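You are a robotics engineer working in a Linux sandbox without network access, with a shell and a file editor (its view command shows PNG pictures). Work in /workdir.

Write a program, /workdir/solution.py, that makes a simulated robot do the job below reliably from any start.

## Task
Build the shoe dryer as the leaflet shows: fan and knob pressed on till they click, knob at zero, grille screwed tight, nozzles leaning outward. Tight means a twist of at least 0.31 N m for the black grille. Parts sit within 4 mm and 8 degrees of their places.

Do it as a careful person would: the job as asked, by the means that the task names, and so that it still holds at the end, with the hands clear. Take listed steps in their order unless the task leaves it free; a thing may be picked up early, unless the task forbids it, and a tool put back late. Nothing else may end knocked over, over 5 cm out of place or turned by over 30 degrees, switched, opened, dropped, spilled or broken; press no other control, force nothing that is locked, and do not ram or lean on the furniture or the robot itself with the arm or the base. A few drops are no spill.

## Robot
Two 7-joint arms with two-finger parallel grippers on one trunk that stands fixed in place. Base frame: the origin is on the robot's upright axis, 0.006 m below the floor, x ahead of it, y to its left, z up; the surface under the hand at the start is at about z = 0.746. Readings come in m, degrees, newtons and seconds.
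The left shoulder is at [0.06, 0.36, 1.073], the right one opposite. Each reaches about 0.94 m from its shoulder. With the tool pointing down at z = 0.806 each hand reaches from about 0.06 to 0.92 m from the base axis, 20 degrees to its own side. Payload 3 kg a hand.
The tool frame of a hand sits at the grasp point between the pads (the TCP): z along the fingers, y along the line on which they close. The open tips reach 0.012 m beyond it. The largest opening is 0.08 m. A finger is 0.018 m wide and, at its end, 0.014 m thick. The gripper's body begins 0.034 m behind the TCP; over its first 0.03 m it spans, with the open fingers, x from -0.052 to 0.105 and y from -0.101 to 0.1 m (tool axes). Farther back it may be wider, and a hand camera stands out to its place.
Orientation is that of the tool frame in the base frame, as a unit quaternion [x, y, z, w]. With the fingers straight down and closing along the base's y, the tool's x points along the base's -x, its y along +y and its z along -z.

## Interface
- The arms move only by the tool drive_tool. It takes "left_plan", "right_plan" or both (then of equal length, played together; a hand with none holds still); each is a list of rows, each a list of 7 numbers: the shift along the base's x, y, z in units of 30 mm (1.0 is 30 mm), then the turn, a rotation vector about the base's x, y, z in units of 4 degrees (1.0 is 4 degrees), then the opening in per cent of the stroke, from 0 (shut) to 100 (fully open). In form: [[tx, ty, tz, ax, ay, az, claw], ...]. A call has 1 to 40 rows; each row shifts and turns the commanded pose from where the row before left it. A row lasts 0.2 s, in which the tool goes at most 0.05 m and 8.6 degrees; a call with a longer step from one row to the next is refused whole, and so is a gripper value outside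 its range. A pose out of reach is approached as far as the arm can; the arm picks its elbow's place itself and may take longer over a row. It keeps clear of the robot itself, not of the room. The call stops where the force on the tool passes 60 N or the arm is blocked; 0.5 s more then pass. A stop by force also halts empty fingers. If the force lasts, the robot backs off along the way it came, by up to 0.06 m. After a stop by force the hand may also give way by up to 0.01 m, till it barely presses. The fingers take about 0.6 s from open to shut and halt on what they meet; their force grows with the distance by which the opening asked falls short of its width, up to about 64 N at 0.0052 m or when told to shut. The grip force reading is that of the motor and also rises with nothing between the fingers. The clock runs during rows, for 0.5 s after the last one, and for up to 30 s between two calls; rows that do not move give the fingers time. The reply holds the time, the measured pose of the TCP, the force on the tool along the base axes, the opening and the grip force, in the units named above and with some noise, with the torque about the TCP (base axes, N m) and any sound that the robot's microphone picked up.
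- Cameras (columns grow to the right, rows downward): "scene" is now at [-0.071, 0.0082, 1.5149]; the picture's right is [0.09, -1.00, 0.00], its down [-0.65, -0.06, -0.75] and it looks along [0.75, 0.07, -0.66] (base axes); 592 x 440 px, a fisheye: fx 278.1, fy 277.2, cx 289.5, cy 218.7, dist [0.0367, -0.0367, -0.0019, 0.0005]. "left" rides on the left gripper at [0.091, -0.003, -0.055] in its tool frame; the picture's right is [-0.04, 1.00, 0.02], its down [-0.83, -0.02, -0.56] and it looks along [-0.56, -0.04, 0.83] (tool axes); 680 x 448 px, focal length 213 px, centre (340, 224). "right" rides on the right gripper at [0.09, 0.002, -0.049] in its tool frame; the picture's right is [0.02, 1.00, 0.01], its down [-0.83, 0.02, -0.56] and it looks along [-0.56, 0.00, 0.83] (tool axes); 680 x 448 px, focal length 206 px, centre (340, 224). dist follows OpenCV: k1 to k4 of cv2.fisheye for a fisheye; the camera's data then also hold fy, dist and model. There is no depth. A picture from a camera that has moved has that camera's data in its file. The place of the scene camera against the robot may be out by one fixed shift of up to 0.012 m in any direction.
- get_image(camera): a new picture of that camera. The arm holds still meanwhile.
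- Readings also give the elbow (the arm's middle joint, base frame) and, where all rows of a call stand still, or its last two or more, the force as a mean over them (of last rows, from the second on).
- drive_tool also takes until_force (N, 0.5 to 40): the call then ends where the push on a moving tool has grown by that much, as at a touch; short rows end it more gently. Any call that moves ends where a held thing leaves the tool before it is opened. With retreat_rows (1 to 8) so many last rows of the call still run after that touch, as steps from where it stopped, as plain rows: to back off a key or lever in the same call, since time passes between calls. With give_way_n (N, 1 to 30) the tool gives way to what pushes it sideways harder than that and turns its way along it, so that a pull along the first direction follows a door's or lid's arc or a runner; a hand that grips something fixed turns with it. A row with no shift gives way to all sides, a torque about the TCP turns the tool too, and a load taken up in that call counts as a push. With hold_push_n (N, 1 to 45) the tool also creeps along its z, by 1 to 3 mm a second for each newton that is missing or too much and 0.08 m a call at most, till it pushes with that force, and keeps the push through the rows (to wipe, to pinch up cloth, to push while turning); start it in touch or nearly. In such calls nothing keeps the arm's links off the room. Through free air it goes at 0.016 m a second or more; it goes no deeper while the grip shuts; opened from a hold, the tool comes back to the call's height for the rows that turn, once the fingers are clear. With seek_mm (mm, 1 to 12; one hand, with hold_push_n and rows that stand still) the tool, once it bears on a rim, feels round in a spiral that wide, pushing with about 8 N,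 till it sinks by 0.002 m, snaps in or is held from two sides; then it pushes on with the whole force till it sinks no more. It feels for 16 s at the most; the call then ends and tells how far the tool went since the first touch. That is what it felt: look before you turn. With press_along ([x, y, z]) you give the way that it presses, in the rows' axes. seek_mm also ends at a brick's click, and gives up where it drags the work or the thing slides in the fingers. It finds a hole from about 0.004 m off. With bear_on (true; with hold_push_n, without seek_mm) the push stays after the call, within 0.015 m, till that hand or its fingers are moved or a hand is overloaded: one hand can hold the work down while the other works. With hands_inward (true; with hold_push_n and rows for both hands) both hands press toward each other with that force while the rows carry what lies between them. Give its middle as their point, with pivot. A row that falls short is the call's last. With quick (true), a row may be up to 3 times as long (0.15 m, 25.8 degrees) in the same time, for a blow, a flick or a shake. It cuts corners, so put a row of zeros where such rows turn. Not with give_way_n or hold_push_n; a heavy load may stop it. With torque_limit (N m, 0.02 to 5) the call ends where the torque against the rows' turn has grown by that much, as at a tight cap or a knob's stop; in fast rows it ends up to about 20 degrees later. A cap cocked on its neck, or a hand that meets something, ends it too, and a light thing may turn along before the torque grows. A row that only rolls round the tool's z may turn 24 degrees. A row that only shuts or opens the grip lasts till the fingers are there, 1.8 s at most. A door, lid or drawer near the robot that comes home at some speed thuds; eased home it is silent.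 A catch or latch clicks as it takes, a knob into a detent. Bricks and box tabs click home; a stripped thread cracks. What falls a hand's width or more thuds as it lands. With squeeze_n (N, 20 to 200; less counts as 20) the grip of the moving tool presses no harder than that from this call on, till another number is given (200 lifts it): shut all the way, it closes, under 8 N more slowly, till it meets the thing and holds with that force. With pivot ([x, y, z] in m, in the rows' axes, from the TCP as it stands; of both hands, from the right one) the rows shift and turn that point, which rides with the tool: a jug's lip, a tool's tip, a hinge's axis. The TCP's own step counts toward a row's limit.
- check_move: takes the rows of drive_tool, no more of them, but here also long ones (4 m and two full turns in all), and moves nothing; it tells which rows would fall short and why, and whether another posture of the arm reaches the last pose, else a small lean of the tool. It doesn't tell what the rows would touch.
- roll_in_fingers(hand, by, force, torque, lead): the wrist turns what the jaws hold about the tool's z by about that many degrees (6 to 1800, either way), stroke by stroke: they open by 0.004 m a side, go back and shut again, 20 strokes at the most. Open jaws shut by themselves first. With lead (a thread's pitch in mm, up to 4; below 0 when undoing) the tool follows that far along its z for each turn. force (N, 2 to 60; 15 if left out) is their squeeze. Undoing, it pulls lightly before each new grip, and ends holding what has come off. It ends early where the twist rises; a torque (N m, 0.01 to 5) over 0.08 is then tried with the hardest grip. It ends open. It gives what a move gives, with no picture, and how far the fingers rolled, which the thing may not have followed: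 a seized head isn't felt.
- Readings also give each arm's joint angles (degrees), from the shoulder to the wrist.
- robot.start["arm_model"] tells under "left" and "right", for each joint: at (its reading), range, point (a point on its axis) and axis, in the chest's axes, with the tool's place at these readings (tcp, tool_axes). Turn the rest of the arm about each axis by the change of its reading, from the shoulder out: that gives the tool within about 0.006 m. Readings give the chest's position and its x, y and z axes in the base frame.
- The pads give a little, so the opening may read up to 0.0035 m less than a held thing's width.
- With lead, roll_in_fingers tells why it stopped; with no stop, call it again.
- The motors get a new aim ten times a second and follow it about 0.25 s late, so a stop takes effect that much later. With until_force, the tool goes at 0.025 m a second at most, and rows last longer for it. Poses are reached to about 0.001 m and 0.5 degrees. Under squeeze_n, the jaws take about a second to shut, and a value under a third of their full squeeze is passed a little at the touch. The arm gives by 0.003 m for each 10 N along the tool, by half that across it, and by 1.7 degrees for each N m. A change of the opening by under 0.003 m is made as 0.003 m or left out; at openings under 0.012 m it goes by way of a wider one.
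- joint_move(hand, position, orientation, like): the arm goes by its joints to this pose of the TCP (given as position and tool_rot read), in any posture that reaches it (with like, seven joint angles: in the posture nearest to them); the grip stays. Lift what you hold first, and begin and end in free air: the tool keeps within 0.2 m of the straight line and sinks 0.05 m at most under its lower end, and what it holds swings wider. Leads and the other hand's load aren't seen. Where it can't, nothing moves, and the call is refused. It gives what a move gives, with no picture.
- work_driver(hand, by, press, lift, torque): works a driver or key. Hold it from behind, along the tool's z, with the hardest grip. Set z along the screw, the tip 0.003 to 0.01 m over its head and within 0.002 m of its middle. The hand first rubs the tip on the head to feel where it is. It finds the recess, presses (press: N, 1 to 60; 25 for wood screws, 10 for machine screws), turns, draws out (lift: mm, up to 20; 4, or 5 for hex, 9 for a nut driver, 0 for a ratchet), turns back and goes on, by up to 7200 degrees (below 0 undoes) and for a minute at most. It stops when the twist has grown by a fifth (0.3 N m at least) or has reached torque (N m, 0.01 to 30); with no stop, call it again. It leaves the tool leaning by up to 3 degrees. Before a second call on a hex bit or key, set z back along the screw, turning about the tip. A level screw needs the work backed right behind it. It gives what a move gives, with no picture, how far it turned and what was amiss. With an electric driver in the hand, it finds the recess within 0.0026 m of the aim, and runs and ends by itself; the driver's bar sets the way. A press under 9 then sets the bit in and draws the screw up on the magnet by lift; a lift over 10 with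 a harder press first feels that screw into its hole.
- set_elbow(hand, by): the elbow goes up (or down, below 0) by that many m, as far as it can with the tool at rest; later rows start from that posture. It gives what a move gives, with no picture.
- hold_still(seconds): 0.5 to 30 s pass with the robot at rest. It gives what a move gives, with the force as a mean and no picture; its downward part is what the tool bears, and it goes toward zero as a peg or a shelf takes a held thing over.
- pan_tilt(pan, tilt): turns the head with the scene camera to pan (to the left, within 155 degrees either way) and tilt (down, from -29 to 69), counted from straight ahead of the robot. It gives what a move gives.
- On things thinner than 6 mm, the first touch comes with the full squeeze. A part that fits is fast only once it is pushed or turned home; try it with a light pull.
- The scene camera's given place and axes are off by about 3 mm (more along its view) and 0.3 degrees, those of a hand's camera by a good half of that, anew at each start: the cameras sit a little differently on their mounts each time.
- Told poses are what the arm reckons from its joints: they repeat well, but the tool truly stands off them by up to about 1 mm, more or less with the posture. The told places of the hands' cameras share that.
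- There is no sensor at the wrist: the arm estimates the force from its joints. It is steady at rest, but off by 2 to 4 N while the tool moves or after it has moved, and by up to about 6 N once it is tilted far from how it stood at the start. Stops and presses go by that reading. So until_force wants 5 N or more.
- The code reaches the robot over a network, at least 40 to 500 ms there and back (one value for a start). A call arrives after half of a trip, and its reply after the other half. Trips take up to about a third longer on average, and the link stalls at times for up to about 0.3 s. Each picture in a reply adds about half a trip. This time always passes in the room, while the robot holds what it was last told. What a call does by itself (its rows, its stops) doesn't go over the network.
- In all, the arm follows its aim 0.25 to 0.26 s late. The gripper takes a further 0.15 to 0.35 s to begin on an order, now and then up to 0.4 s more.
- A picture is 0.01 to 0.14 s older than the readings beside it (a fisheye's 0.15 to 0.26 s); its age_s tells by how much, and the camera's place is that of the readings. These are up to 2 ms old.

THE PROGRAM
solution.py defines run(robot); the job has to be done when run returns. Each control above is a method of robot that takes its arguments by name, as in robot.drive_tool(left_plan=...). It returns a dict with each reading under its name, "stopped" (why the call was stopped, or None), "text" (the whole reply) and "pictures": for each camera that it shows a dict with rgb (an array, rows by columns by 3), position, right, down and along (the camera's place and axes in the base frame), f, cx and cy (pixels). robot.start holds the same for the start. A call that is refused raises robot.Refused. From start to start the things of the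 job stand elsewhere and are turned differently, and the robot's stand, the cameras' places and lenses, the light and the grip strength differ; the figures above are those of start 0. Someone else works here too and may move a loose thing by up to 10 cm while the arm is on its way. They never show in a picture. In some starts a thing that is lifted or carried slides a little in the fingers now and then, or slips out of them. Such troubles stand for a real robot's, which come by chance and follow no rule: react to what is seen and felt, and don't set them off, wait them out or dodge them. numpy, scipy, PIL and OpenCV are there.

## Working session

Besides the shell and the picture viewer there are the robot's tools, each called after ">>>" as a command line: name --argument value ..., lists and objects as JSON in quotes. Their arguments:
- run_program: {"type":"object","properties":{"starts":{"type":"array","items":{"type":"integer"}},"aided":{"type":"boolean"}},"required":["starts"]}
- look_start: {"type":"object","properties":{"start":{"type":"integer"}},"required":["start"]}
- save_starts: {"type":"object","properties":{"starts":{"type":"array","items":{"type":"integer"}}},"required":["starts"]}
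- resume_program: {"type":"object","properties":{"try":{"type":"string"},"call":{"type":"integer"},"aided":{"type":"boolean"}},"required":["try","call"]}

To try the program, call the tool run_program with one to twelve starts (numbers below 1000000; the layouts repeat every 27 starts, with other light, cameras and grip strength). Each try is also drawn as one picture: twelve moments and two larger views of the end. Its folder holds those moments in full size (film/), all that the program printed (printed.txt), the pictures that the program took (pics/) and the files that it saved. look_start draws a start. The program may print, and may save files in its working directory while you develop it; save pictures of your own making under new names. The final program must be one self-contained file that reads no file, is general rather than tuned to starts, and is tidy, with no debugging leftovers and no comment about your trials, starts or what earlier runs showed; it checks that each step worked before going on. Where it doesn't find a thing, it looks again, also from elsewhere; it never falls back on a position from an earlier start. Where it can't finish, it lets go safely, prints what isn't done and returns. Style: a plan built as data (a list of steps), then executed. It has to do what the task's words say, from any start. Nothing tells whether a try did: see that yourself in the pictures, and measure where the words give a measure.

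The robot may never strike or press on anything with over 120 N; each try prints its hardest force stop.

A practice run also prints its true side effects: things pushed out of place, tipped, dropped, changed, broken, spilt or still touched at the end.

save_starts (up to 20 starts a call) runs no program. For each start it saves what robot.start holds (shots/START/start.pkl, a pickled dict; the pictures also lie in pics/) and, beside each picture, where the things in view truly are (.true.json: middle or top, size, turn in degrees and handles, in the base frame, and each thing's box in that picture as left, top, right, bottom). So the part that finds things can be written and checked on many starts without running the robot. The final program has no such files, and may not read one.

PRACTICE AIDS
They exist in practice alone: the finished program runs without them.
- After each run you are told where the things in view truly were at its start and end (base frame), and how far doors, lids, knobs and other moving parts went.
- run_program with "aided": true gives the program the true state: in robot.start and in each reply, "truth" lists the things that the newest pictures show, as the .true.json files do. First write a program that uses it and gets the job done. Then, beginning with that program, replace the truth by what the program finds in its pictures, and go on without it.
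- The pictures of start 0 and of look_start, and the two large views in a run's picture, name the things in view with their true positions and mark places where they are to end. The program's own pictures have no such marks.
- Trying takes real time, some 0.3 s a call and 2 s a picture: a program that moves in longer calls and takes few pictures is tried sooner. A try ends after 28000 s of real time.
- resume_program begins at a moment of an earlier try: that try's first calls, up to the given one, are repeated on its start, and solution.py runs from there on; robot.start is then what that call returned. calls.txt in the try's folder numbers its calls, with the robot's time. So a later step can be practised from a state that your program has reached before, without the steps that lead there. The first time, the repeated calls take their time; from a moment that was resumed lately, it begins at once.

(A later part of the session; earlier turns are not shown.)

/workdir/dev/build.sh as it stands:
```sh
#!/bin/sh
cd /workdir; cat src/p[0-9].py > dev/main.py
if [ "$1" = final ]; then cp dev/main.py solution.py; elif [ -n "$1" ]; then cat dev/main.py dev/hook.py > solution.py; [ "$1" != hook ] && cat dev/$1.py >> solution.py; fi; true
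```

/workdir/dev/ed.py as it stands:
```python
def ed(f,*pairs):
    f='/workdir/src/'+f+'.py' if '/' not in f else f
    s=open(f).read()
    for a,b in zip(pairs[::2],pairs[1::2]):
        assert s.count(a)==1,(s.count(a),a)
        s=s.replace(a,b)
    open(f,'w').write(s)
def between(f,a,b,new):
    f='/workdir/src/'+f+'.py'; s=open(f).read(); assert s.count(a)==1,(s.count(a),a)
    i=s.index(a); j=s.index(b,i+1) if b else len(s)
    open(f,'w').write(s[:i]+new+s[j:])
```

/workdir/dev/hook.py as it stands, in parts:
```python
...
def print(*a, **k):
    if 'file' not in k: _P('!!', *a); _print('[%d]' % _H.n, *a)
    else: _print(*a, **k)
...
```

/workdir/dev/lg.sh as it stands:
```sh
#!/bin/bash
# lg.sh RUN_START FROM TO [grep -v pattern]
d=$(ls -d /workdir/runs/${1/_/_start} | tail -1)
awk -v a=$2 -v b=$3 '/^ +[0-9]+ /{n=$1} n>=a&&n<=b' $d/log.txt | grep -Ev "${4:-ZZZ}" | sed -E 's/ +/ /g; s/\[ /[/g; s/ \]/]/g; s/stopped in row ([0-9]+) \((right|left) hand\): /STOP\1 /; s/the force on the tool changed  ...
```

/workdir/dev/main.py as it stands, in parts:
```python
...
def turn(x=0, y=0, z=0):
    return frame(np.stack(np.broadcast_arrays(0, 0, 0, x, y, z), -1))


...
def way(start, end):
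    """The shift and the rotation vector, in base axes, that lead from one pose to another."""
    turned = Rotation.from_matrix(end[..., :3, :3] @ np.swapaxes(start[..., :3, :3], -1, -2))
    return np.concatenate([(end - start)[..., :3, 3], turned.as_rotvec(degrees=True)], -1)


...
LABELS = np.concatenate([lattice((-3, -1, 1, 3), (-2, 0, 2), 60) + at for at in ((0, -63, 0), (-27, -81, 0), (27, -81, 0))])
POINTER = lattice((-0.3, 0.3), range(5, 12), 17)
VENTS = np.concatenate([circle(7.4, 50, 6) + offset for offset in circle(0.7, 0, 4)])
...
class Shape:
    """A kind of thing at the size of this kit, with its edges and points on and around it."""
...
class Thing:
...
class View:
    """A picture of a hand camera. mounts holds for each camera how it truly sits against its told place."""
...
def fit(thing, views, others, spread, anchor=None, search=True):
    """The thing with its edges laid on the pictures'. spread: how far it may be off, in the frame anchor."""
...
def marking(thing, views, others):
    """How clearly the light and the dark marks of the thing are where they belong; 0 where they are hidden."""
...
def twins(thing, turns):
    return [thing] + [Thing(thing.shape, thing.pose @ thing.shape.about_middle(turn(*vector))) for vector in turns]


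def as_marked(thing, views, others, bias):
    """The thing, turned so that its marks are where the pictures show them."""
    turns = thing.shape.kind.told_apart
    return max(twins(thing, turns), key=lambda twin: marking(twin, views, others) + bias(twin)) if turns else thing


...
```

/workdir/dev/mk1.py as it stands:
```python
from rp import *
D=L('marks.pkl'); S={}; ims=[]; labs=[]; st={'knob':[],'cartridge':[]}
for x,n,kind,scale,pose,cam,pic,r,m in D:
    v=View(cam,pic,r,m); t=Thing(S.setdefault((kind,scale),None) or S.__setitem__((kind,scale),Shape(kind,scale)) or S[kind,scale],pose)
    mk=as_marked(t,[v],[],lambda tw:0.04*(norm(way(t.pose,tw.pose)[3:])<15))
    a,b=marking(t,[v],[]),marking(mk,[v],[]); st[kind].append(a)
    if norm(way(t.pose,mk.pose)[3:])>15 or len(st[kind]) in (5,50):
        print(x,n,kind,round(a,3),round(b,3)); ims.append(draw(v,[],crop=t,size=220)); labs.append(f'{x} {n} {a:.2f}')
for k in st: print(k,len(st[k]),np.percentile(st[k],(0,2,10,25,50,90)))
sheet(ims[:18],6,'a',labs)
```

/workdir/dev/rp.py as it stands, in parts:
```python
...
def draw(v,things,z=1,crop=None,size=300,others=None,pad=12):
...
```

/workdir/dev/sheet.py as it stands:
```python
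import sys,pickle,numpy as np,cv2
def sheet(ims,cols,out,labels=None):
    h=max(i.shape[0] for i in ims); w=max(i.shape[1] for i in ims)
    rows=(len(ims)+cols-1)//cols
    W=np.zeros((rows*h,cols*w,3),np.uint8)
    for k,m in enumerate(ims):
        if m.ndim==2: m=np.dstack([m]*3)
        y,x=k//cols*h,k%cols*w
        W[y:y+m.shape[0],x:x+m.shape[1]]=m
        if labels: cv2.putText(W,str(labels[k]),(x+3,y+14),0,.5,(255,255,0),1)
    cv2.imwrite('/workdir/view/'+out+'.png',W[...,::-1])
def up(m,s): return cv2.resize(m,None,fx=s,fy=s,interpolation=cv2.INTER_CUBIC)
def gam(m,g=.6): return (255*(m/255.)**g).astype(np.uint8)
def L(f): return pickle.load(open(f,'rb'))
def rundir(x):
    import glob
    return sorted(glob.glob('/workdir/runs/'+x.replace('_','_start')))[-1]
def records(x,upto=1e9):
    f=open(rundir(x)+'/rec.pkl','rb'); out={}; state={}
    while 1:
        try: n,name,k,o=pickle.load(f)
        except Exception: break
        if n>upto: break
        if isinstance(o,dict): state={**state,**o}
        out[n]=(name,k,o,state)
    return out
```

>>> run_program --starts '[51,50,31,27,32,35,39,46,53]' --aided true

```text
start 51: the program ran to its end; ended at 1417 s after 849 calls; force stops 0; side effects: none; picture: runs/038_start51/film.png
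truly, at the start (base frame, m): shoe dryer base middle [0.665, 0.306, 0.789], turned -79.0 degrees; short black duct middle [0.743, 0.052, 0.796], turned 69.0 degrees; teal nozzle middle [0.718, 0.708, 0.808], turned 178.0 degrees; short black duct middle [0.717, 0.134, 0.796], turned 175.0 degrees; teal nozzle middle [0.642, 0.65, 0.808], turned 100.0 degrees; long white duct middle [0.887, 0.241, 0.763], turned -1.0 degrees; teal nozzle middle [0.733, 0.552, 0.808], turned -80.0 degrees; long white duct middle [0.828, 0.058, 0.825], turned -166.0 degrees; teal nozzle middle [0.67, 0.524, 0.808], turned 89.0 degrees; yellow charcoal cartridge middle [0.867, -0.032, 0.781], turned -8.0 degrees; yellow charcoal cartridge middle [0.628, -0.045, 0.781], turned -81.0 degrees; blue filter middle [0.507, 0.683, 0.765], turned 7.0 degrees; white fan wheel middle [0.64, 0.065, 0.77], turned -81.0 degrees; black grille middle [0.517, 0.495, 0.774], turned 115.0 degrees; orange timer knob middle [0.575, 0.584, 0.766], turned -164.0 degrees; nozzle board middle [0.609, 0.587, 0.76], turned -80.0 degrees
truly, at the end (base frame, m): shoe dryer base middle [0.589, 0.288, 0.789], turned -84.0 degrees; short black duct middle [0.507, 0.363, 0.846], turned 96.0 degrees; teal nozzle middle [0.673, 0.2, 0.974], turned -85.0 degrees; short black duct middle [0.525, 0.198, 0.846], turned 96.0 degrees; teal nozzle middle [0.652, 0.392, 0.974], turned 96.0 degrees; long white duct middle [0.671, 0.214, 0.875], turned 96.0 degrees; teal nozzle middle [0.506, 0.376, 0.916], turned 96.0 degrees; long white duct middle [0.654, 0.379, 0.875], turned 96.0 degrees; teal nozzle middle [0.526, 0.185, 0.916], turned -84.0 degrees; yellow charcoal cartridge middle [0.598, 0.205, 0.799], turned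 31.0 degrees; yellow charcoal cartridge middle [0.58, 0.371, 0.799], turned -118.0 degrees; blue filter middle [0.59, 0.288, 0.815], turned -31.0 degrees; black grille middle [0.589, 0.288, 0.824], turned 157.0 degrees; orange timer knob middle [0.509, 0.28, 0.816], turned -85.0 degrees; nozzle board middle [0.61, 0.587, 0.76], turned -80.0 degrees
[380] second long duct: no hand can bring the part to its seat
[394] second long duct: no hand can bring the part to its seat
[412] second long duct: no hand can bring the part to its seat
[429] second long duct: no hand can bring the part to its seat
[446] second long duct: no hand can bring the part to its seat
[464] second long duct: no hand can bring the part to its seat
[480] second long duct: no hand can bring the part to its seat
[498] second long duct: no hand can bring the part to its seat
[516] second long duct: no hand can bring the part to its seat
[849] The shoe dryer is built.
[849] time 1416.6 cpu 217

start 50: the program ran to its end; ended at 1056 s after 737 calls; force stops 0; side effects: none; picture: runs/038_start50/film.png
truly, at the start (base frame, m): shoe dryer base middle [0.659, 0.297, 0.79], turned -80.0 degrees; short black duct middle [0.709, 0.101, 0.796], turned -86.0 degrees; teal nozzle middle [0.749, 0.654, 0.807], turned 99.0 degrees; short black duct middle [0.729, -0.013, 0.796], turned 108.0 degrees; teal nozzle middle [0.618, 0.697, 0.807], turned -105.0 degrees; long white duct middle [0.89, -0.161, 0.763], turned 177.0 degrees; teal nozzle middle [0.769, 0.506, 0.807], turned 91.0 degrees; long white duct middle [0.797, -0.159, 0.768], turned 165.0 degrees; teal nozzle middle [0.693, 0.533, 0.807], turned -83.0 degrees; yellow charcoal cartridge middle [0.815, -0.108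, 0.762], turned -172.0 degrees; yellow charcoal cartridge middle [0.625, -0.064, 0.782], turned -80.0 degrees; blue filter middle [0.46, 0.675, 0.761], turned -116.0 degrees; white fan wheel middle [0.635, 0.048, 0.77], turned -80.0 degrees; black grille middle [0.489, 0.494, 0.771], turned -6.0 degrees; orange timer knob middle [0.648, 0.582, 0.765], turned -179.0 degrees; duct board middle [0.719, 0.023, 0.759], turned -80.0 degrees
truly, at the end (base frame, m): shoe dryer base middle [0.659, 0.297, 0.79], turned -80.0 degrees; short black duct middle [0.6, 0.201, 0.848], turned -80.0 degrees; teal nozzle middle [0.603, 0.187, 0.918], turned -80.0 degrees; short black duct middle [0.57, 0.367, 0.848], turned 100.0 degrees; teal nozzle middle [0.715, 0.407, 0.977], turned 100.0 degrees; long white duct middle [0.747, 0.227, 0.877], turned 100.0 degrees; teal nozzle middle [0.567, 0.38, 0.918], turned 102.0 degrees; long white duct middle [0.718, 0.394, 0.877], turned 100.0 degrees; teal nozzle middle [0.75, 0.213, 0.977], turned -79.0 degrees; yellow charcoal cartridge middle [0.674, 0.214, 0.8], turned -170.0 degrees; yellow charcoal cartridge middle [0.644, 0.381, 0.799], turned -119.0 degrees; blue filter middle [0.659, 0.296, 0.816], turned -129.0 degrees; black grille middle [0.659, 0.297, 0.825], turned 28.0 degrees; orange timer knob middle [0.578, 0.283, 0.817], turned -80.0 degrees
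[273] second cartridge: the fingers met something on the way down
[320] second cartridge: the cartridge is turned another way than it seemed
[435] first long duct: the fingers did not close on the part
[737] The shoe dryer is built.
[737] time 1055.6 cpu 158

start 31: the program ran to its end; ended at 1084 s after 762 calls; force stops 0; side effects: none; picture: runs/038_start31/film.png
truly, at the start (base frame, m): shoe dryer base middle [0.75, -0.088, 0.773], turned -104.0 degrees; short black duct middle [0.824, -0.321, 0.78], turned 104.0 degrees; teal nozzle middle [0.935, 0.242, 0.791], turned 82.0 degrees; short black duct middle [0.695, -0.412, 0.78], turned -105.0 degrees; teal nozzle middle [0.862, 0.251, 0.791], turned 82.0 degrees; long white duct middle [0.768, -0.391, 0.808], turned 6.0 degrees; teal nozzle middle [0.921, 0.134, 0.791], turned -98.0 degrees; long white duct middle [0.768, -0.287, 0.808], turned -55.0 degrees; teal nozzle middle [0.798, 0.154, 0.791], turned 124.0 degrees; yellow charcoal cartridge middle [0.645, -0.488, 0.746], turned 162.0 degrees; yellow charcoal cartridge middle [0.559, -0.381, 0.765], turned -109.0 degrees; blue filter middle [0.722, 0.333, 0.749], turned -60.0 degrees; white fan wheel middle [0.62, -0.29, 0.754], turned -109.0 degrees; black grille middle [0.662, 0.117, 0.755], turned 56.0 degrees; orange timer knob middle [0.804, 0.221, 0.75], turned -94.0 degrees; duct board middle [0.68, -0.352, 0.743], turned -109.0 degrees
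truly, at the end (base frame, m): shoe dryer base middle [0.708, -0.079, 0.773], turned -103.0 degrees; short black duct middle [0.618, -0.143, 0.83], turned 77.0 degrees; teal nozzle middle [0.658, 0.03, 0.898], turned 79.0 degrees; short black duct middle [0.655, 0.017, 0.83], turned -102.0 degrees; teal nozzle middle [0.615, -0.156, 0.898], turned -103.0 degrees; long white duct middle [0.76, -0.175, 0.858], turned 76.0 degrees; teal nozzle middle [0.757, -0.189, 0.956], turned -104.0 degrees; long white duct middle [0.797, -0.015, 0.858], turned 77.0 degrees; teal nozzle middle [0.8, -0.002, 0.956], turned 78.0 degrees; yellow charcoal cartridge middle [0.689, -0.16, 0.783], turned 167.0 degrees; yellow charcoal cartridge middle [0.726, 0.001, 0.783], turned -35.0 degrees; blue filter middle [0.709, -0.079, 0.798], turned -96.0 degrees; black grille middle [0.708, -0.079, 0.808], turned 91.0 degrees; orange timer knob middle [0.63, -0.061, 0.799], turned -104.0 degrees
[545] first high nozzle: the nozzle is not where it was
[762] The shoe dryer is built.
[762] time 1084.0 cpu 144

start 27: the program ran to its end; ended at 923 s after 647 calls; force stops 0; side effects: none; picture: runs/038_start27/film.png
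truly, at the start (base frame, m): shoe dryer base middle [0.605, 0.126, 0.786], turned -1.0 degrees; short black duct middle [0.718, -0.31, 0.793], turned -126.0 degrees; teal nozzle middle [0.831, 0.438, 0.804], turned 87.0 degrees; short black duct middle [0.732, -0.187, 0.793], turned -42.0 degrees; teal nozzle middle [0.753, 0.442, 0.804], turned 87.0 degrees; long white duct middle [0.794, -0.222, 0.822], turned -140.0 degrees; teal nozzle middle [0.825, 0.323, 0.804], turned -93.0 degrees; long white duct middle [0.724, -0.1, 0.822], turned 145.0 degrees; teal nozzle middle [0.748, 0.327, 0.804], turned -93.0 degrees; yellow charcoal cartridge middle [0.754, -0.117, 0.778], turned -77.0 degrees; yellow charcoal cartridge middle [0.546, -0.256, 0.778], turned -95.0 degrees; blue filter middle [0.564, 0.471, 0.761], turned 45.0 degrees; white fan wheel middle [0.585, -0.151, 0.767], turned -95.0 degrees; black grille middle [0.513, 0.366, 0.767], turned 63.0 degrees; orange timer knob middle [0.685, 0.492, 0.762], turned 46.0 degrees; duct board middle [0.659, -0.197, 0.755], turned -95.0 degrees
truly, at the end (base frame, m): shoe dryer base middle [0.605, 0.127, 0.786], turned -1.0 degrees; short black duct middle [0.688, 0.052, 0.843], turned -1.0 degrees; teal nozzle middle [0.509, 0.202, 0.972], turned 179.0 degrees; short black duct middle [0.52, 0.054, 0.843], turned 0.0 degrees; teal nozzle middle [0.703, 0.199, 0.972], turned -1.0 degrees; long white duct middle [0.523, 0.202, 0.873], turned 179.0 degrees; teal nozzle middle [0.507, 0.054, 0.913], turned -180.0 degrees; long white duct middle [0.69, 0.199, 0.873], turned -1.0 degrees; teal nozzle middle [0.702, 0.051, 0.913], turned 0.0 degrees; yellow charcoal cartridge middle [0.688, 0.126, 0.796],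 turned -139.0 degrees; yellow charcoal cartridge middle [0.521, 0.128, 0.796], turned -64.0 degrees; blue filter middle [0.604, 0.127, 0.812], turned 18.0 degrees; black grille middle [0.605, 0.127, 0.821], turned -63.0 degrees; orange timer knob middle [0.604, 0.046, 0.813], turned -2.0 degrees
[289] first cartridge: the cartridge is not where it was
[647] The shoe dryer is built.
[647] time 923.2 cpu 139

start 32: the program ran to its end; ended at 1281 s after 867 calls; force stops 0; side effects: none; picture: runs/038_start32/film.png
truly, at the start (base frame, m): shoe dryer base middle [0.736, 0.021, 0.781], turned -77.0 degrees; short black duct middle [0.834, -0.142, 0.788], turned -127.0 degrees; teal nozzle middle [0.767, 0.47, 0.8], turned 72.0 degrees; short black duct middle [0.844, -0.418, 0.754], turned 28.0 degrees; teal nozzle middle [0.667, 0.414, 0.8], turned 13.0 degrees; long white duct middle [0.87, -0.264, 0.818], turned -120.0 degrees; teal nozzle middle [0.77, 0.355, 0.8], turned -41.0 degrees; long white duct middle [0.934, -0.326, 0.818], turned 19.0 degrees; teal nozzle middle [0.683, 0.269, 0.8], turned -66.0 degrees; yellow charcoal cartridge middle [0.941, -0.192, 0.773], turned 120.0 degrees; yellow charcoal cartridge middle [0.72, -0.342, 0.773], turned -77.0 degrees; blue filter middle [0.536, 0.347, 0.756], turned 114.0 degrees; white fan wheel middle [0.724, -0.229, 0.762], turned -77.0 degrees; black grille middle [0.594, 0.2, 0.765], turned 173.0 degrees; orange timer knob middle [0.603, 0.415, 0.757], turned -13.0 degrees; nozzle board middle [0.672, 0.324, 0.75], turned -68.0 degrees
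truly, at the end (base frame, m): shoe dryer base middle [0.691, 0.011, 0.781], turned -76.0 degrees; short black duct middle [0.598, 0.076, 0.84], turned -76.0 degrees; teal nozzle middle [0.742, 0.125, 0.971], turned 104.0 degrees; short black duct middle [0.638, -0.09, 0.84], turned 104.0 degrees; teal nozzle middle [0.641, -0.103, 0.911], turned -76.0 degrees; long white duct middle [0.745, 0.112, 0.87], turned 104.0 degrees; teal nozzle middle [0.594, 0.09, 0.911], turned 104.0 degrees; long white duct middle [0.785, -0.054, 0.87], turned 104.0 degrees; teal nozzle middle [0.788, -0.068, 0.971], turned -77.0 degrees; yellow charcoal cartridge middle [0.67, 0.094, 0.791], turned -7.0 degrees; blue filter middle [0.691, 0.012, 0.808], turned 71.0 degrees; black grille middle [0.691, 0.011, 0.817], turned 58.0 degrees; orange timer knob middle [0.611, -0.008, 0.809], turned -63.0 degrees
[128] fan: the fan is not where it was
[159] fan: the part has left the fingers
[262] grille: the grille is not where it was
[867] The shoe dryer is built.
[867] time 1281.2 cpu 222

start 35: the program ran to its end; ended at 1082 s after 667 calls; force stops 0; side effects: none; picture: runs/038_start35/film.png
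truly, at the start (base frame, m): shoe dryer base middle [0.688, 0.001, 0.775], turned -81.0 degrees; short black duct middle [0.868, -0.18, 0.782], turned -121.0 degrees; teal nozzle middle [0.78, 0.444, 0.785], turned 109.0 degrees; short black duct middle [0.823, -0.231, 0.782], turned -178.0 degrees; teal nozzle middle [0.658, 0.372, 0.792], turned 117.0 degrees; long white duct middle [0.856, -0.344, 0.81], turned 149.0 degrees; teal nozzle middle [0.776, 0.313, 0.792], turned -63.0 degrees; long white duct middle [0.865, -0.271, 0.81], turned 90.0 degrees; teal nozzle middle [0.681, 0.259, 0.792], turned 152.0 degrees; yellow charcoal cartridge middle [0.787, -0.396, 0.749], turned 9.0 degrees; yellow charcoal cartridge middle [0.644, -0.335, 0.768], turned -83.0 degrees; blue filter middle [0.547, 0.366, 0.751], turned 103.0 degrees; white fan wheel middle [0.659, -0.229, 0.757], turned -83.0 degrees; black grille middle [0.582, 0.2, 0.76], turned 112.0 degrees; orange timer knob middle [0.58, 0.275, 0.752], turned 160.0 degrees; duct board middle [0.738, -0.257, 0.746], turned -83.0 degrees
truly, at the end (base frame, m): shoe dryer base middle [0.688, 0.002, 0.775], turned -81.0 degrees; short black duct middle [0.63, -0.089, 0.83], turned -81.0 degrees; teal nozzle middle [0.632, -0.102, 0.897], turned -82.0 degrees; short black duct middle [0.605, 0.07, 0.83], turned 100.0 degrees; teal nozzle middle [0.744, 0.104, 0.953], turned 98.0 degrees; long white duct middle [0.746, 0.092, 0.858], turned 98.0 degrees; teal nozzle middle [0.604, 0.083, 0.897], turned 100.0 degrees; long white duct middle [0.77, -0.067, 0.858], turned 99.0 degrees; teal nozzle middle [0.772, -0.079, 0.953], turned -82.0 degrees; yellow charcoal cartridge middle [0.7, -0.077, 0.785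], turned -124.0 degrees; yellow charcoal cartridge middle [0.675, 0.08, 0.785], turned -11.0 degrees; blue filter middle [0.687, 0.002, 0.8], turned 64.0 degrees; black grille middle [0.688, 0.002, 0.809], turned -173.0 degrees; orange timer knob middle [0.611, -0.01, 0.801], turned -82.0 degrees
[56] fan: the pictures do not agree on the base
[667] The shoe dryer is built.
[667] time 1082.3 cpu 132

start 39: the program ran to its end; ended at 861 s after 604 calls; force stops 0; side effects: none; picture: runs/038_start39/film.png
truly, at the start (base frame, m): shoe dryer base middle [0.631, 0.068, 0.783], turned -90.0 degrees; short black duct middle [0.666, -0.198, 0.79], turned -41.0 degrees; teal nozzle middle [0.76, 0.375, 0.801], turned 83.0 degrees; short black duct middle [0.748, -0.067, 0.758], turned 167.0 degrees; teal nozzle middle [0.685, 0.384, 0.801], turned 83.0 degrees; long white duct middle [0.655, -0.133, 0.817], turned -42.0 degrees; teal nozzle middle [0.747, 0.268, 0.801], turned -97.0 degrees; long white duct middle [0.797, -0.326, 0.81], turned 47.0 degrees; teal nozzle middle [0.652, 0.262, 0.801], turned 158.0 degrees; yellow charcoal cartridge middle [0.794, -0.17, 0.768], turned -39.0 degrees; yellow charcoal cartridge middle [0.54, -0.277, 0.776], turned -90.0 degrees; blue filter middle [0.523, 0.44, 0.76], turned -6.0 degrees; white fan wheel middle [0.567, -0.175, 0.765], turned -90.0 degrees; black grille middle [0.479, 0.255, 0.766], turned -19.0 degrees; orange timer knob middle [0.612, 0.398, 0.761], turned -167.0 degrees; nozzle board middle [0.633, 0.336, 0.755], turned -97.0 degrees
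truly, at the end (base frame, m): shoe dryer base middle [0.631, 0.068, 0.783], turned -90.0 degrees; short black duct middle [0.56, 0.147, 0.838], turned -90.0 degrees; teal nozzle middle [0.561, -0.025, 0.904], turned -90.0 degrees; short black duct middle [0.561, -0.012, 0.838], turned 90.0 degrees; teal nozzle middle [0.56, 0.16, 0.904], turned 91.0 degrees; long white duct middle [0.702, 0.148, 0.866], turned -90.0 degrees; teal nozzle middle [0.703, -0.025, 0.96], turned -90.0 degrees; long white duct middle [0.702, -0.012, 0.866], turned 90.0 degrees; teal nozzle middle [0.702, 0.161, 0.96], turned 90.0 degrees; yellow charcoal cartridge middle [0.63, 0.148, 0.792], turned -121.0 degrees; yellow charcoal cartridge middle [0.631, -0.011, 0.793], turned -108.0 degrees; blue filter middle [0.631, 0.068, 0.808], turned -42.0 degrees; black grille middle [0.631, 0.068, 0.817], turned 84.0 degrees; orange timer knob middle [0.554, 0.068, 0.809], turned -89.0 degrees
[604] The shoe dryer is built.
[604] time 861.2 cpu 106

start 46: the program ran to its end; ended at 824 s after 583 calls; force stops 0; side effects: none; picture: runs/038_start46/film.png
truly, at the start (base frame, m): shoe dryer base middle [0.681, 0.14, 0.775], turned -89.0 degrees; short black duct middle [0.742, -0.26, 0.782], turned -110.0 degrees; teal nozzle middle [0.786, 0.45, 0.793], turned 84.0 degrees; short black duct middle [0.809, -0.167, 0.782], turned -48.0 degrees; teal nozzle middle [0.716, 0.457, 0.793], turned 84.0 degrees; long white duct middle [0.728, -0.07, 0.81], turned 174.0 degrees; teal nozzle middle [0.776, 0.341, 0.793], turned -96.0 degrees; long white duct middle [0.748, -0.148, 0.81], turned -123.0 degrees; teal nozzle middle [0.705, 0.347, 0.793], turned -96.0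 degrees; yellow charcoal cartridge middle [0.68, -0.233, 0.768], turned -88.0 degrees; yellow charcoal cartridge middle [0.619, -0.235, 0.768], turned -88.0 degrees; blue filter middle [0.594, 0.523, 0.752], turned 113.0 degrees; white fan wheel middle [0.643, -0.132, 0.757], turned -88.0 degrees; black grille middle [0.535, 0.375, 0.761], turned -97.0 degrees; orange timer knob middle [0.653, 0.445, 0.753], turned 92.0 degrees; nozzle board middle [0.669, 0.406, 0.747], turned -96.0 degrees
truly, at the end (base frame, m): shoe dryer base middle [0.681, 0.14, 0.775], turned -88.0 degrees; short black duct middle [0.608, 0.219, 0.83], turned -88.0 degrees; teal nozzle middle [0.754, 0.049, 0.953], turned -88.0 degrees; short black duct middle [0.612, 0.058, 0.83], turned -88.0 degrees; teal nozzle middle [0.749, 0.235, 0.953], turned 90.0 degrees; long white duct middle [0.749, 0.222, 0.858], turned 92.0 degrees; teal nozzle middle [0.608, 0.232, 0.897], turned 92.0 degrees; long white duct middle [0.753, 0.062, 0.858], turned -89.0 degrees; teal nozzle middle [0.612, 0.045, 0.897], turned -88.0 degrees; yellow charcoal cartridge middle [0.684, 0.06, 0.785], turned 171.0 degrees; yellow charcoal cartridge middle [0.679, 0.221, 0.785], turned -171.0 degrees; blue filter middle [0.68, 0.14, 0.8], turned 80.0 degrees; black grille middle [0.681, 0.14, 0.809], turned -147.0 degrees; orange timer knob middle [0.603, 0.138, 0.801], turned -91.0 degrees
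[583] The shoe dryer is built.
[583] time 824.1 cpu 85

start 53: the program ran to its end; ended at 746 s after 552 calls; force stops 1, the hardest at 84 N; side effects: none; picture: runs/038_start53/film.png
truly, at the start (base frame, m): shoe dryer base middle [0.687, -0.001, 0.771], turned -96.0 degrees; short black duct middle [0.709, -0.181, 0.777], turned 17.0 degrees; teal nozzle middle [0.857, 0.345, 0.781], turned -121.0 degrees; short black duct middle [0.699, -0.337, 0.777], turned 84.0 degrees; teal nozzle middle [0.702, 0.414, 0.789], turned 141.0 degrees; long white duct middle [0.806, -0.308, 0.807], turned 87.0 degrees; teal nozzle middle [0.821, 0.256, 0.789], turned -84.0 degrees; long white duct middle [0.809, -0.249, 0.807], turned -113.0 degrees; teal nozzle middle [0.752, 0.249, 0.789], turned -84.0 degrees; yellow charcoal cartridge middle [0.733, -0.265, 0.763], turned -117.0 degrees; yellow charcoal cartridge middle [0.556, -0.338, 0.763], turned -96.0 degrees; blue filter middle [0.564, 0.406, 0.746], turned -98.0 degrees; white fan wheel middle [0.596, -0.234, 0.751], turned -96.0 degrees; black grille middle [0.583, 0.215, 0.755], turned -111.0 degrees; orange timer knob middle [0.674, 0.278, 0.747], turned 89.0 degrees; duct board middle [0.67, -0.28, 0.74], turned -96.0 degrees
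truly, at the end (base frame, m): shoe dryer base middle [0.69, -0.001, 0.771], turned -95.0 degrees; short black duct middle [0.609, -0.079, 0.828], turned 85.0 degrees; teal nozzle middle [0.772, 0.09, 0.957], turned 85.0 degrees; short black duct middle [0.623, 0.088, 0.828], turned 86.0 degrees; teal nozzle middle [0.756, -0.105, 0.957], turned -95.0 degrees; long white duct middle [0.771, 0.076, 0.858], turned 85.0 degrees; teal nozzle middle [0.624, 0.102, 0.898], turned 86.0 degrees; long white duct middle [0.757, -0.091, 0.858], turned -95.0 degrees; teal nozzle middle [0.608, -0.092, 0.898], turned -95.0 degrees; yellow charcoal cartridge middle [0.684, -0.085, 0.78], turned -11.0 degrees; yellow charcoal cartridge middle [0.697, 0.082, 0.78], turned -15.0 degrees; blue filter middle [0.691, -0.001, 0.796], turned -137.0 degrees; black grille middle [0.69, -0.001, 0.806], turned -126.0 degrees; orange timer knob middle [0.609, 0.005, 0.798], turned -96.0 degrees
[542] second low nozzle: the right arm stopped: stopped in row 3 (right hand): the force on the tool passed its limit at 84 N (the readings are from after the stop); the commanded pose is now the measured one
[552] The shoe dryer is built.
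[552] time 746.2 cpu 79
```

```bash
cd /workdir/dev; grep "^== STEP" ../runs/038_start32/log.txt | sed -n 6,10p | cut -c1-50; python3 - <<'E'
from rp import *
R=records('038_32'); last=None
for n,(name,k,o,st) in R.items():
    if isinstance(o,dict) and o.get('truth'):
        T={t['name']:t for t in o['truth']}
        if 'orange timer knob' in T and 'shoe dryer base' in T:
            a=T['orange timer knob']; s=(np.round(np.array(a['centre'])*1000).tolist(),round(a['yaw']-T['shoe dryer base']['yaw']),round(a.get('tilt',0)))
            if s!=last: print(n,s)
            last=s
E
A=$(grep "^== STEP knob" ../runs/038_start32/log.txt | awk '{print $6}' | head -1); W=150 ./lg.sh 038_32 $A $((A+48)) | grep -v "travel/drive\|reach/drive" | head -70
```

```text
== STEP grille 1 call 262 t 404.6 cpu 125
== STEP knob 0 call 372 t 631.2 cpu 165
== STEP first cartridge 0 call 462 t 741.7 cpu 177
== STEP second cartridge 0 call 500 t 781.4 cpu 17
== STEP first long duct 0 call 599 t 911.0 cpu 196
0 ([603.0, 415.0, 757.0], 64, 0)
105 ([603.0, 415.0, 757.0], 63, 0)
106 ([603.0, 415.0, 757.0], 64, 0)
107 ([603.0, 415.0, 757.0], 63, 0)
383 ([603.0, 415.0, 774.0], 63, 0)
386 ([603.0, 414.0, 839.0], 63, 0)
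387 ([585.0, 134.0, 868.0], -19, 3)
388 ([586.0, 134.0, 868.0], -19, 3)
389 ([441.0, -49.0, 810.0], -103, 4)
391 ([442.0, -48.0, 774.0], -103, 4)
393 ([442.0, -48.0, 763.0], -103, 4)
394 ([442.0, -49.0, 750.0], -103, 4)
395 ([442.0, -49.0, 749.0], -103, 0)
409 ([442.0, -48.0, 766.0], -103, 0)
410 ([442.0, -49.0, 766.0], -103, 0)
412 ([610.0, -9.0, 854.0], 14, 0)
413 ([610.0, -8.0, 854.0], 14, 0)
414 ([610.0, -7.0, 843.0], 14, 0)
415 ([610.0, -8.0, 843.0], 14, 0)
416 ([611.0, -8.0, 823.0], 13, 0)
418 ([611.0, -8.0, 810.0], 13, 0)
450 ([611.0, -8.0, 809.0], 13, 0)
 372 t631 L lift_off/back_out/drive 3 [-0.1 0.2 33.1] -> [691.3 10.5 867.2] F [0.5 1.5 -1.6] Tz -0.14 w22.2 E49
== STEP knob 0 call 372 t 631.2 cpu 165
 ROUTE knob [602.8 415. 757.3] pick left g411 lean20 set_down left g411 lean20
 376 img left approach/watch/look
 follow knob 0.53 [-0.8 0.7 -0.3 0. 0. -0.1] err [-1. 0.8 0.1] yaw -2 tilt 0.0/0 
 378 t646 L approach/lower/drive 4 [-0. 0. -18.8] until_force=6 -> [600.8 417.2 764.8] F [1.5 0.7 0.1] Tz -0.06 w37.0 E82
 short -0.1
 379 img left approach/watch/look
 follow knob 0.49 [-0. 0.3 0.2 -0.1 -0.1 0.1] err [-1. 1.1 0.3] yaw -2 tilt 0.1/0 
 381 t650 L take_hold/close_on/grip 1 [0. 0. 0.] -> [600.8 417.3 765.] F [1.5 0.8 0.] Tz -0.05 w26.3 E82
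 382 img left lifts_alone/watch/look
 held knob 0.39 0.51 [1.6 -0.1 0.5 0.5 4.4 -0.6] err [-1.5 1.6 -0.8] yaw -1 tilt 4.4/0
 385 img left lifts_alone/watch/look
 held knob 0.6 0.6 [-0.2 0. -0.1 0. 0. -0.1] err [-1.9 1.4 -0.5] yaw -1 tilt 4.4/0
 LOAD 1.9 stays 0.00 knob STUCK foot 8.6 [('noz', 20)]
 388 t659 L carry/travel/raise_elbow set_e 1 [0 0 0] hand=left by=0.011206185122970055 -> [587.7 137.2 876.5] F [2.1 1.4 -0.3] Tz -0.26 w25.9 E53
 390 t663 L carry/travel/raise_elbow set_e 1 [0 0 0] hand=left by=0.019520160125621258 -> [444.9 -50.4 817.8] F [0.8 0.4 -2.2] Tz -0.11 w25.9 E40
 392 img left set_down/watch/look
 held knob 0.62 0.7 [-0.2 -0.2 -0.1 0. -0. -0.] err [1.6 -1.4 -0.4] yaw -1 tilt 0.2/4
 394 t667 L set_down/lower/drive 5 [-0. -0.1 -21.9] until_force=6 -> [445.4 -50.4 757.4] F [0.1 -0.2 -1.7] Tz 0.05 w25.9 E45 STOP5 force
 short 8.5
 395 t669 L release/lift_off/grip 1 [0. 0. 0.] -> [445.3 -50.4 757.4] F [0.1 -0.2 -1.6] Tz 0.02 w35.9 E45
 396 t670 L lift_off/back_out/drive 3 [0.2 0.5 35.4] -> [445.1 -49.8 793.1] F [1.1 -0.7 -1.3] Tz -0.16 w35.9 E45
 397 img left set_down/watch/look
 follow knob 0.71 [-1.4 0.9 0.2 -0. -0.1 -0.7] err [0.2 0.3 -0.2] yaw -2 tilt 0.1/0 
 ROUTE knob [442.2 -48.7 748.8] pick left g125 lean0 insert left g125 lean0
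 401 img left approach/watch/look
 follow knob 0.63 [-0.4 0.9 -0.1 0. 0. 0.6] err [-0.2 1.2 -0.3] yaw -1 tilt 0.1/0 
 403 t679 L approach/lower/drive 4 [-0.1 -0. -18.6] until_force=6 -> [441.8 -48. 756.7] F [1.1 0.1 -0.3] Tz 0.03 w35.9 E24
 short -0.2
 404 img left approach/watch/look
 follow knob 0.54 [0.3 -0. -0.1 0.1 0. 0.7] err [0.1 1.2 -0.4] yaw -0 tilt 0.1/0 
 407 t683 L take_hold/close_on/grip 1 [0. 0. 0.] -> [442. -47.9 756.9] F [1.1 -0.5 -0.7] Tz -0.03 w26.6 E25
 408 img left lifts_alone/watch/look
 held knob 0.47 0.49 [0. -0.2 0. 0. 0. 0.] err [-0.1 1.2 -0.4] yaw -0 tilt 0.1/0
 411 img left lifts_alone/watch/look
 held knob 0.5 0.53 [0.1 0.4 0.1 0. 0. -0.] err [0.1 1.3 -0.1] yaw -0 tilt 0.1/0
 LOAD 0.6 stays 0.21 knob free foot -0.1 [('duc', 20)]
 413 t691 L carry/travel/raise_elbow set_e 1 [0 0 0] hand=left by=0.014615361965361898 -> [609.5 -8.5 862.3] F [0.6 -0.3 -1.1] Tz -0.02 w25.9 E41
 415 img left insert/watch/look
 held knob 0.56 0.6 [0. -0.5 0. -0. 0. 0.] err [-0.7 0.2 -0.1] yaw -14 tilt 0.2/0
 follow base 0.64 [0.9 -1.3 -0. 0. -0. -0.7] err [-0.4 0.1 1.2] yaw -0 tilt 0.0/0 
 417 img left insert/watch/look
 held knob 0.54 0.58 [0.2 0.4 0.1 -0. 0. 0.] err [-1. -0.3 0.] yaw -13 tilt 0.4/0
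 follow base 0.6 [-0.2 0.4 -0.2 0. -0. -0.1] err [-0.6 0.4 1.1] yaw -0 tilt 0.0/0 
 418 t696 L insert/lower/drive 5 [0. 0.2 -20.9] until_force=6 -> [610.3 -8.1 818.] F [0.7 0.8 -2.] Tz -0.05 w25.9 E41 STOP5 force
 short 7.8
 419 t697 L release/lift_off/grip 1 [0. 0. 0.] -> [610.3 -8.1 818.] F [0.7 0.7 -2.] Tz -0.03 w35.9 E41
 420 t698 L lift_off/back_out/drive 3 [-0. 0.2 35.1] -> [610.6 -7.6 853.2] F [1.8 1.5 -1.3] Tz -0.18 w35.9 E39
```

```bash
cd /workdir/dev; python3 - <<'E'
from ed import *
ed('p2','''    turns = thing.shape.kind.told_apart
    return max(twins(thing, turns), key=lambda twin: marking(twin, views, others) + bias(twin)) if turns else thing''',
'''    turns = thing.shape.kind.told_apart
    thing = max(twins(thing, turns), key=lambda twin: marking(twin, views, others) + bias(twin)) if turns else thing
    return fit(thing, views, others, (0.3, 0.3, 0.3, 0, 0, 6), thing.pose) if thing.shape.name == "knob" else thing''')
E
./build.sh; cat > mk3.py <<'E'
from rp import *
D=L('marks.pkl'); S={}; E=[]
for x,n,kind,scale,pose,cam,pic,r,m in D:
    if kind!='knob': continue
    if scale not in S: S[scale]=Shape(kind,scale)
    v=View(cam,pic,r,m); e=[]
    for a in (0,7,-14):
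        t=Thing(S[scale],pose@turn(z=a))
        mk=as_marked(t,[v],[],lambda tw:0.04*(tw is t)); e.append(way(pose,mk.pose)[5])
    E.append(e); rel=(inv(v.tool)@pose)
    if max(map(abs,e))>3.5: print(x,n,np.round(e),'pointer dir',round(np.degrees(np.arctan2(rel[1,1],rel[0,1]))),'dist',round(rel[2,3]),round(marking(Thing(S[scale],pose),[v],[]),2))
print(np.percentile(np.abs(E),(50,80,90,100),axis=0))
E
python3 mk3.py | tail -45
```

```text
037_27 191 [2. 4. 3.] pointer dir -33 dist 50 0.58
037_27 194 [ 0.  3. -8.] pointer dir -30 dist 15 0
037_27 198 [ 0.  2. -9.] pointer dir -30 dist 16 0
037_27 201 [  0.   2. -10.] pointer dir -30 dist 16 0
037_29 276 [2. 4. 4.] pointer dir -143 dist 51 0.72
037_37 180 [ -1.   2. -14.] pointer dir 177 dist 16 0
037_37 184 [ -1.   1. -14.] pointer dir 178 dist 16 0
037_37 187 [ -1.   1. -14.] pointer dir 178 dist 15 0
037_37 192 [  1.   3. -14.] pointer dir 178 dist 16 0
037_37 194 [  2.   3. -14.] pointer dir 179 dist 16 0
037_52 254 [ -0.   2. -14.] pointer dir 180 dist 16 0
037_52 257 [  1.   3. -14.] pointer dir 179 dist 16 0
037_52 260 [  1.   3. -14.] pointer dir 179 dist 16 0
037_52 264 [  1.   4. -14.] pointer dir 179 dist 16 0
037_52 266 [  0.   4. -14.] pointer dir 179 dist 16 0
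036_17 219 [  1.   5. -14.] pointer dir 55 dist 15 0
036_17 223 [  1.   5. -13.] pointer dir 58 dist 15 0
036_17 226 [  2.   4. -12.] pointer dir 58 dist 15 0
036_17 231 [ -0.   3. -11.] pointer dir 58 dist 15 0
036_17 247 [ -1.   7. -14.] pointer dir 179 dist 51 0
036_20 224 [  1.   3. -14.] pointer dir -148 dist 17 0
036_20 227 [  0.   3. -13.] pointer dir -148 dist 16 0
036_20 230 [  0.   4. -14.] pointer dir -148 dist 16 0
036_20 235 [  1.   2. -14.] pointer dir -149 dist 16 0
036_20 237 [  1.   2. -14.] pointer dir -149 dist 16 0
036_13 286 [2. 4. 3.] pointer dir -144 dist 50 0.64
036_13 293 [1. 4. 4.] pointer dir -147 dist 16 0.21
036_22 274 [4. 5. 4.] pointer dir -87 dist 15 1.15
036_22 282 [4. 5. 5.] pointer dir -88 dist 15 1.15
031_2 280 [2. 4. 3.] pointer dir -143 dist 52 0.68
031_25 252 [  0.   2. -15.] pointer dir -179 dist 16 0
031_25 254 [ -0.   3. -14.] pointer dir -179 dist 16 0
031_25 256 [ -1.   1. -14.] pointer dir -179 dist 16 0
031_25 260 [  0.   6. -14.] pointer dir 180 dist 16 0
031_25 262 [ -0.   6. -15.] pointer dir 180 dist 16 0
[[ 0.6   1.52  1.8 ]
 [ 1.25  2.73  3.29]
 [ 1.7   3.36 13.81]
 [ 3.92  6.98 15.1 ]]
```

```bash
cd /workdir/dev; python3 - <<'E'
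from ed import *
ed('p1','range(5, 12), 17)','range(5, 12), 17.3)')
E
./build.sh; python3 mk3.py | tail -25; python3 mk1.py; cat > mk4.py <<'E'
from rp import *
D=L('marks.pkl'); ims=[]
for x,n,kind,scale,pose,cam,pic,r,m in D:
    if (x,n) in (('037_27',198),('037_37',192),('036_17',226),('036_22',274),('036_13',293),('031_25',260)) and kind=='knob':
        v=View(cam,pic,r,m); t=Thing(Shape(kind,scale),pose); ims.append(draw(v,[t],crop=t,size=220))
sheet(ims,6,'a')
E
python3 mk4.py
```

```text
037_27 191 [2. 4. 3.] pointer dir -33 dist 50 0.64
037_29 276 [2. 4. 4.] pointer dir -143 dist 51 0.76
037_52 264 [1. 4. 3.] pointer dir 179 dist 16 0.12
037_52 266 [ 0.  4. -1.] pointer dir 179 dist 16 0.12
036_17 219 [1. 5. 0.] pointer dir 55 dist 15 0.15
036_17 223 [ 1.  5. -1.] pointer dir 58 dist 15 0.17
036_17 226 [2. 4. 0.] pointer dir 58 dist 15 0.16
036_17 247 [ -1.   7. -14.] pointer dir 179 dist 51 0
036_20 230 [0. 4. 2.] pointer dir -148 dist 16 0.07
036_13 286 [2. 4. 3.] pointer dir -144 dist 50 0.66
036_13 293 [1. 4. 4.] pointer dir -147 dist 16 0.2
036_22 274 [4. 5. 4.] pointer dir -87 dist 15 1.17
036_22 282 [4. 5. 5.] pointer dir -88 dist 15 1.22
031_2 280 [2. 4. 3.] pointer dir -143 dist 52 0.73
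031_25 260 [  0.   6. -14.] pointer dir 180 dist 16 0.05
031_25 262 [-0.  6. -1.] pointer dir 180 dist 16 0.06
[[ 0.6   1.1   1.26]
 [ 1.25  2.63  2.4 ]
 [ 1.7   3.36  2.83]
 [ 3.92  6.98 14.03]]
037_51 184 knob 0.668 0.68
037_51 262 cartridge 0.305 0.305
037_29 357 cartridge 0.142 0.142
037_52 234 knob 1.23 1.225
knob 178 [0.   0.07 0.15 0.3  0.46 0.95]
cartridge 333 [-0.03 -0.    0.09  0.26  0.34  0.9 ]
```

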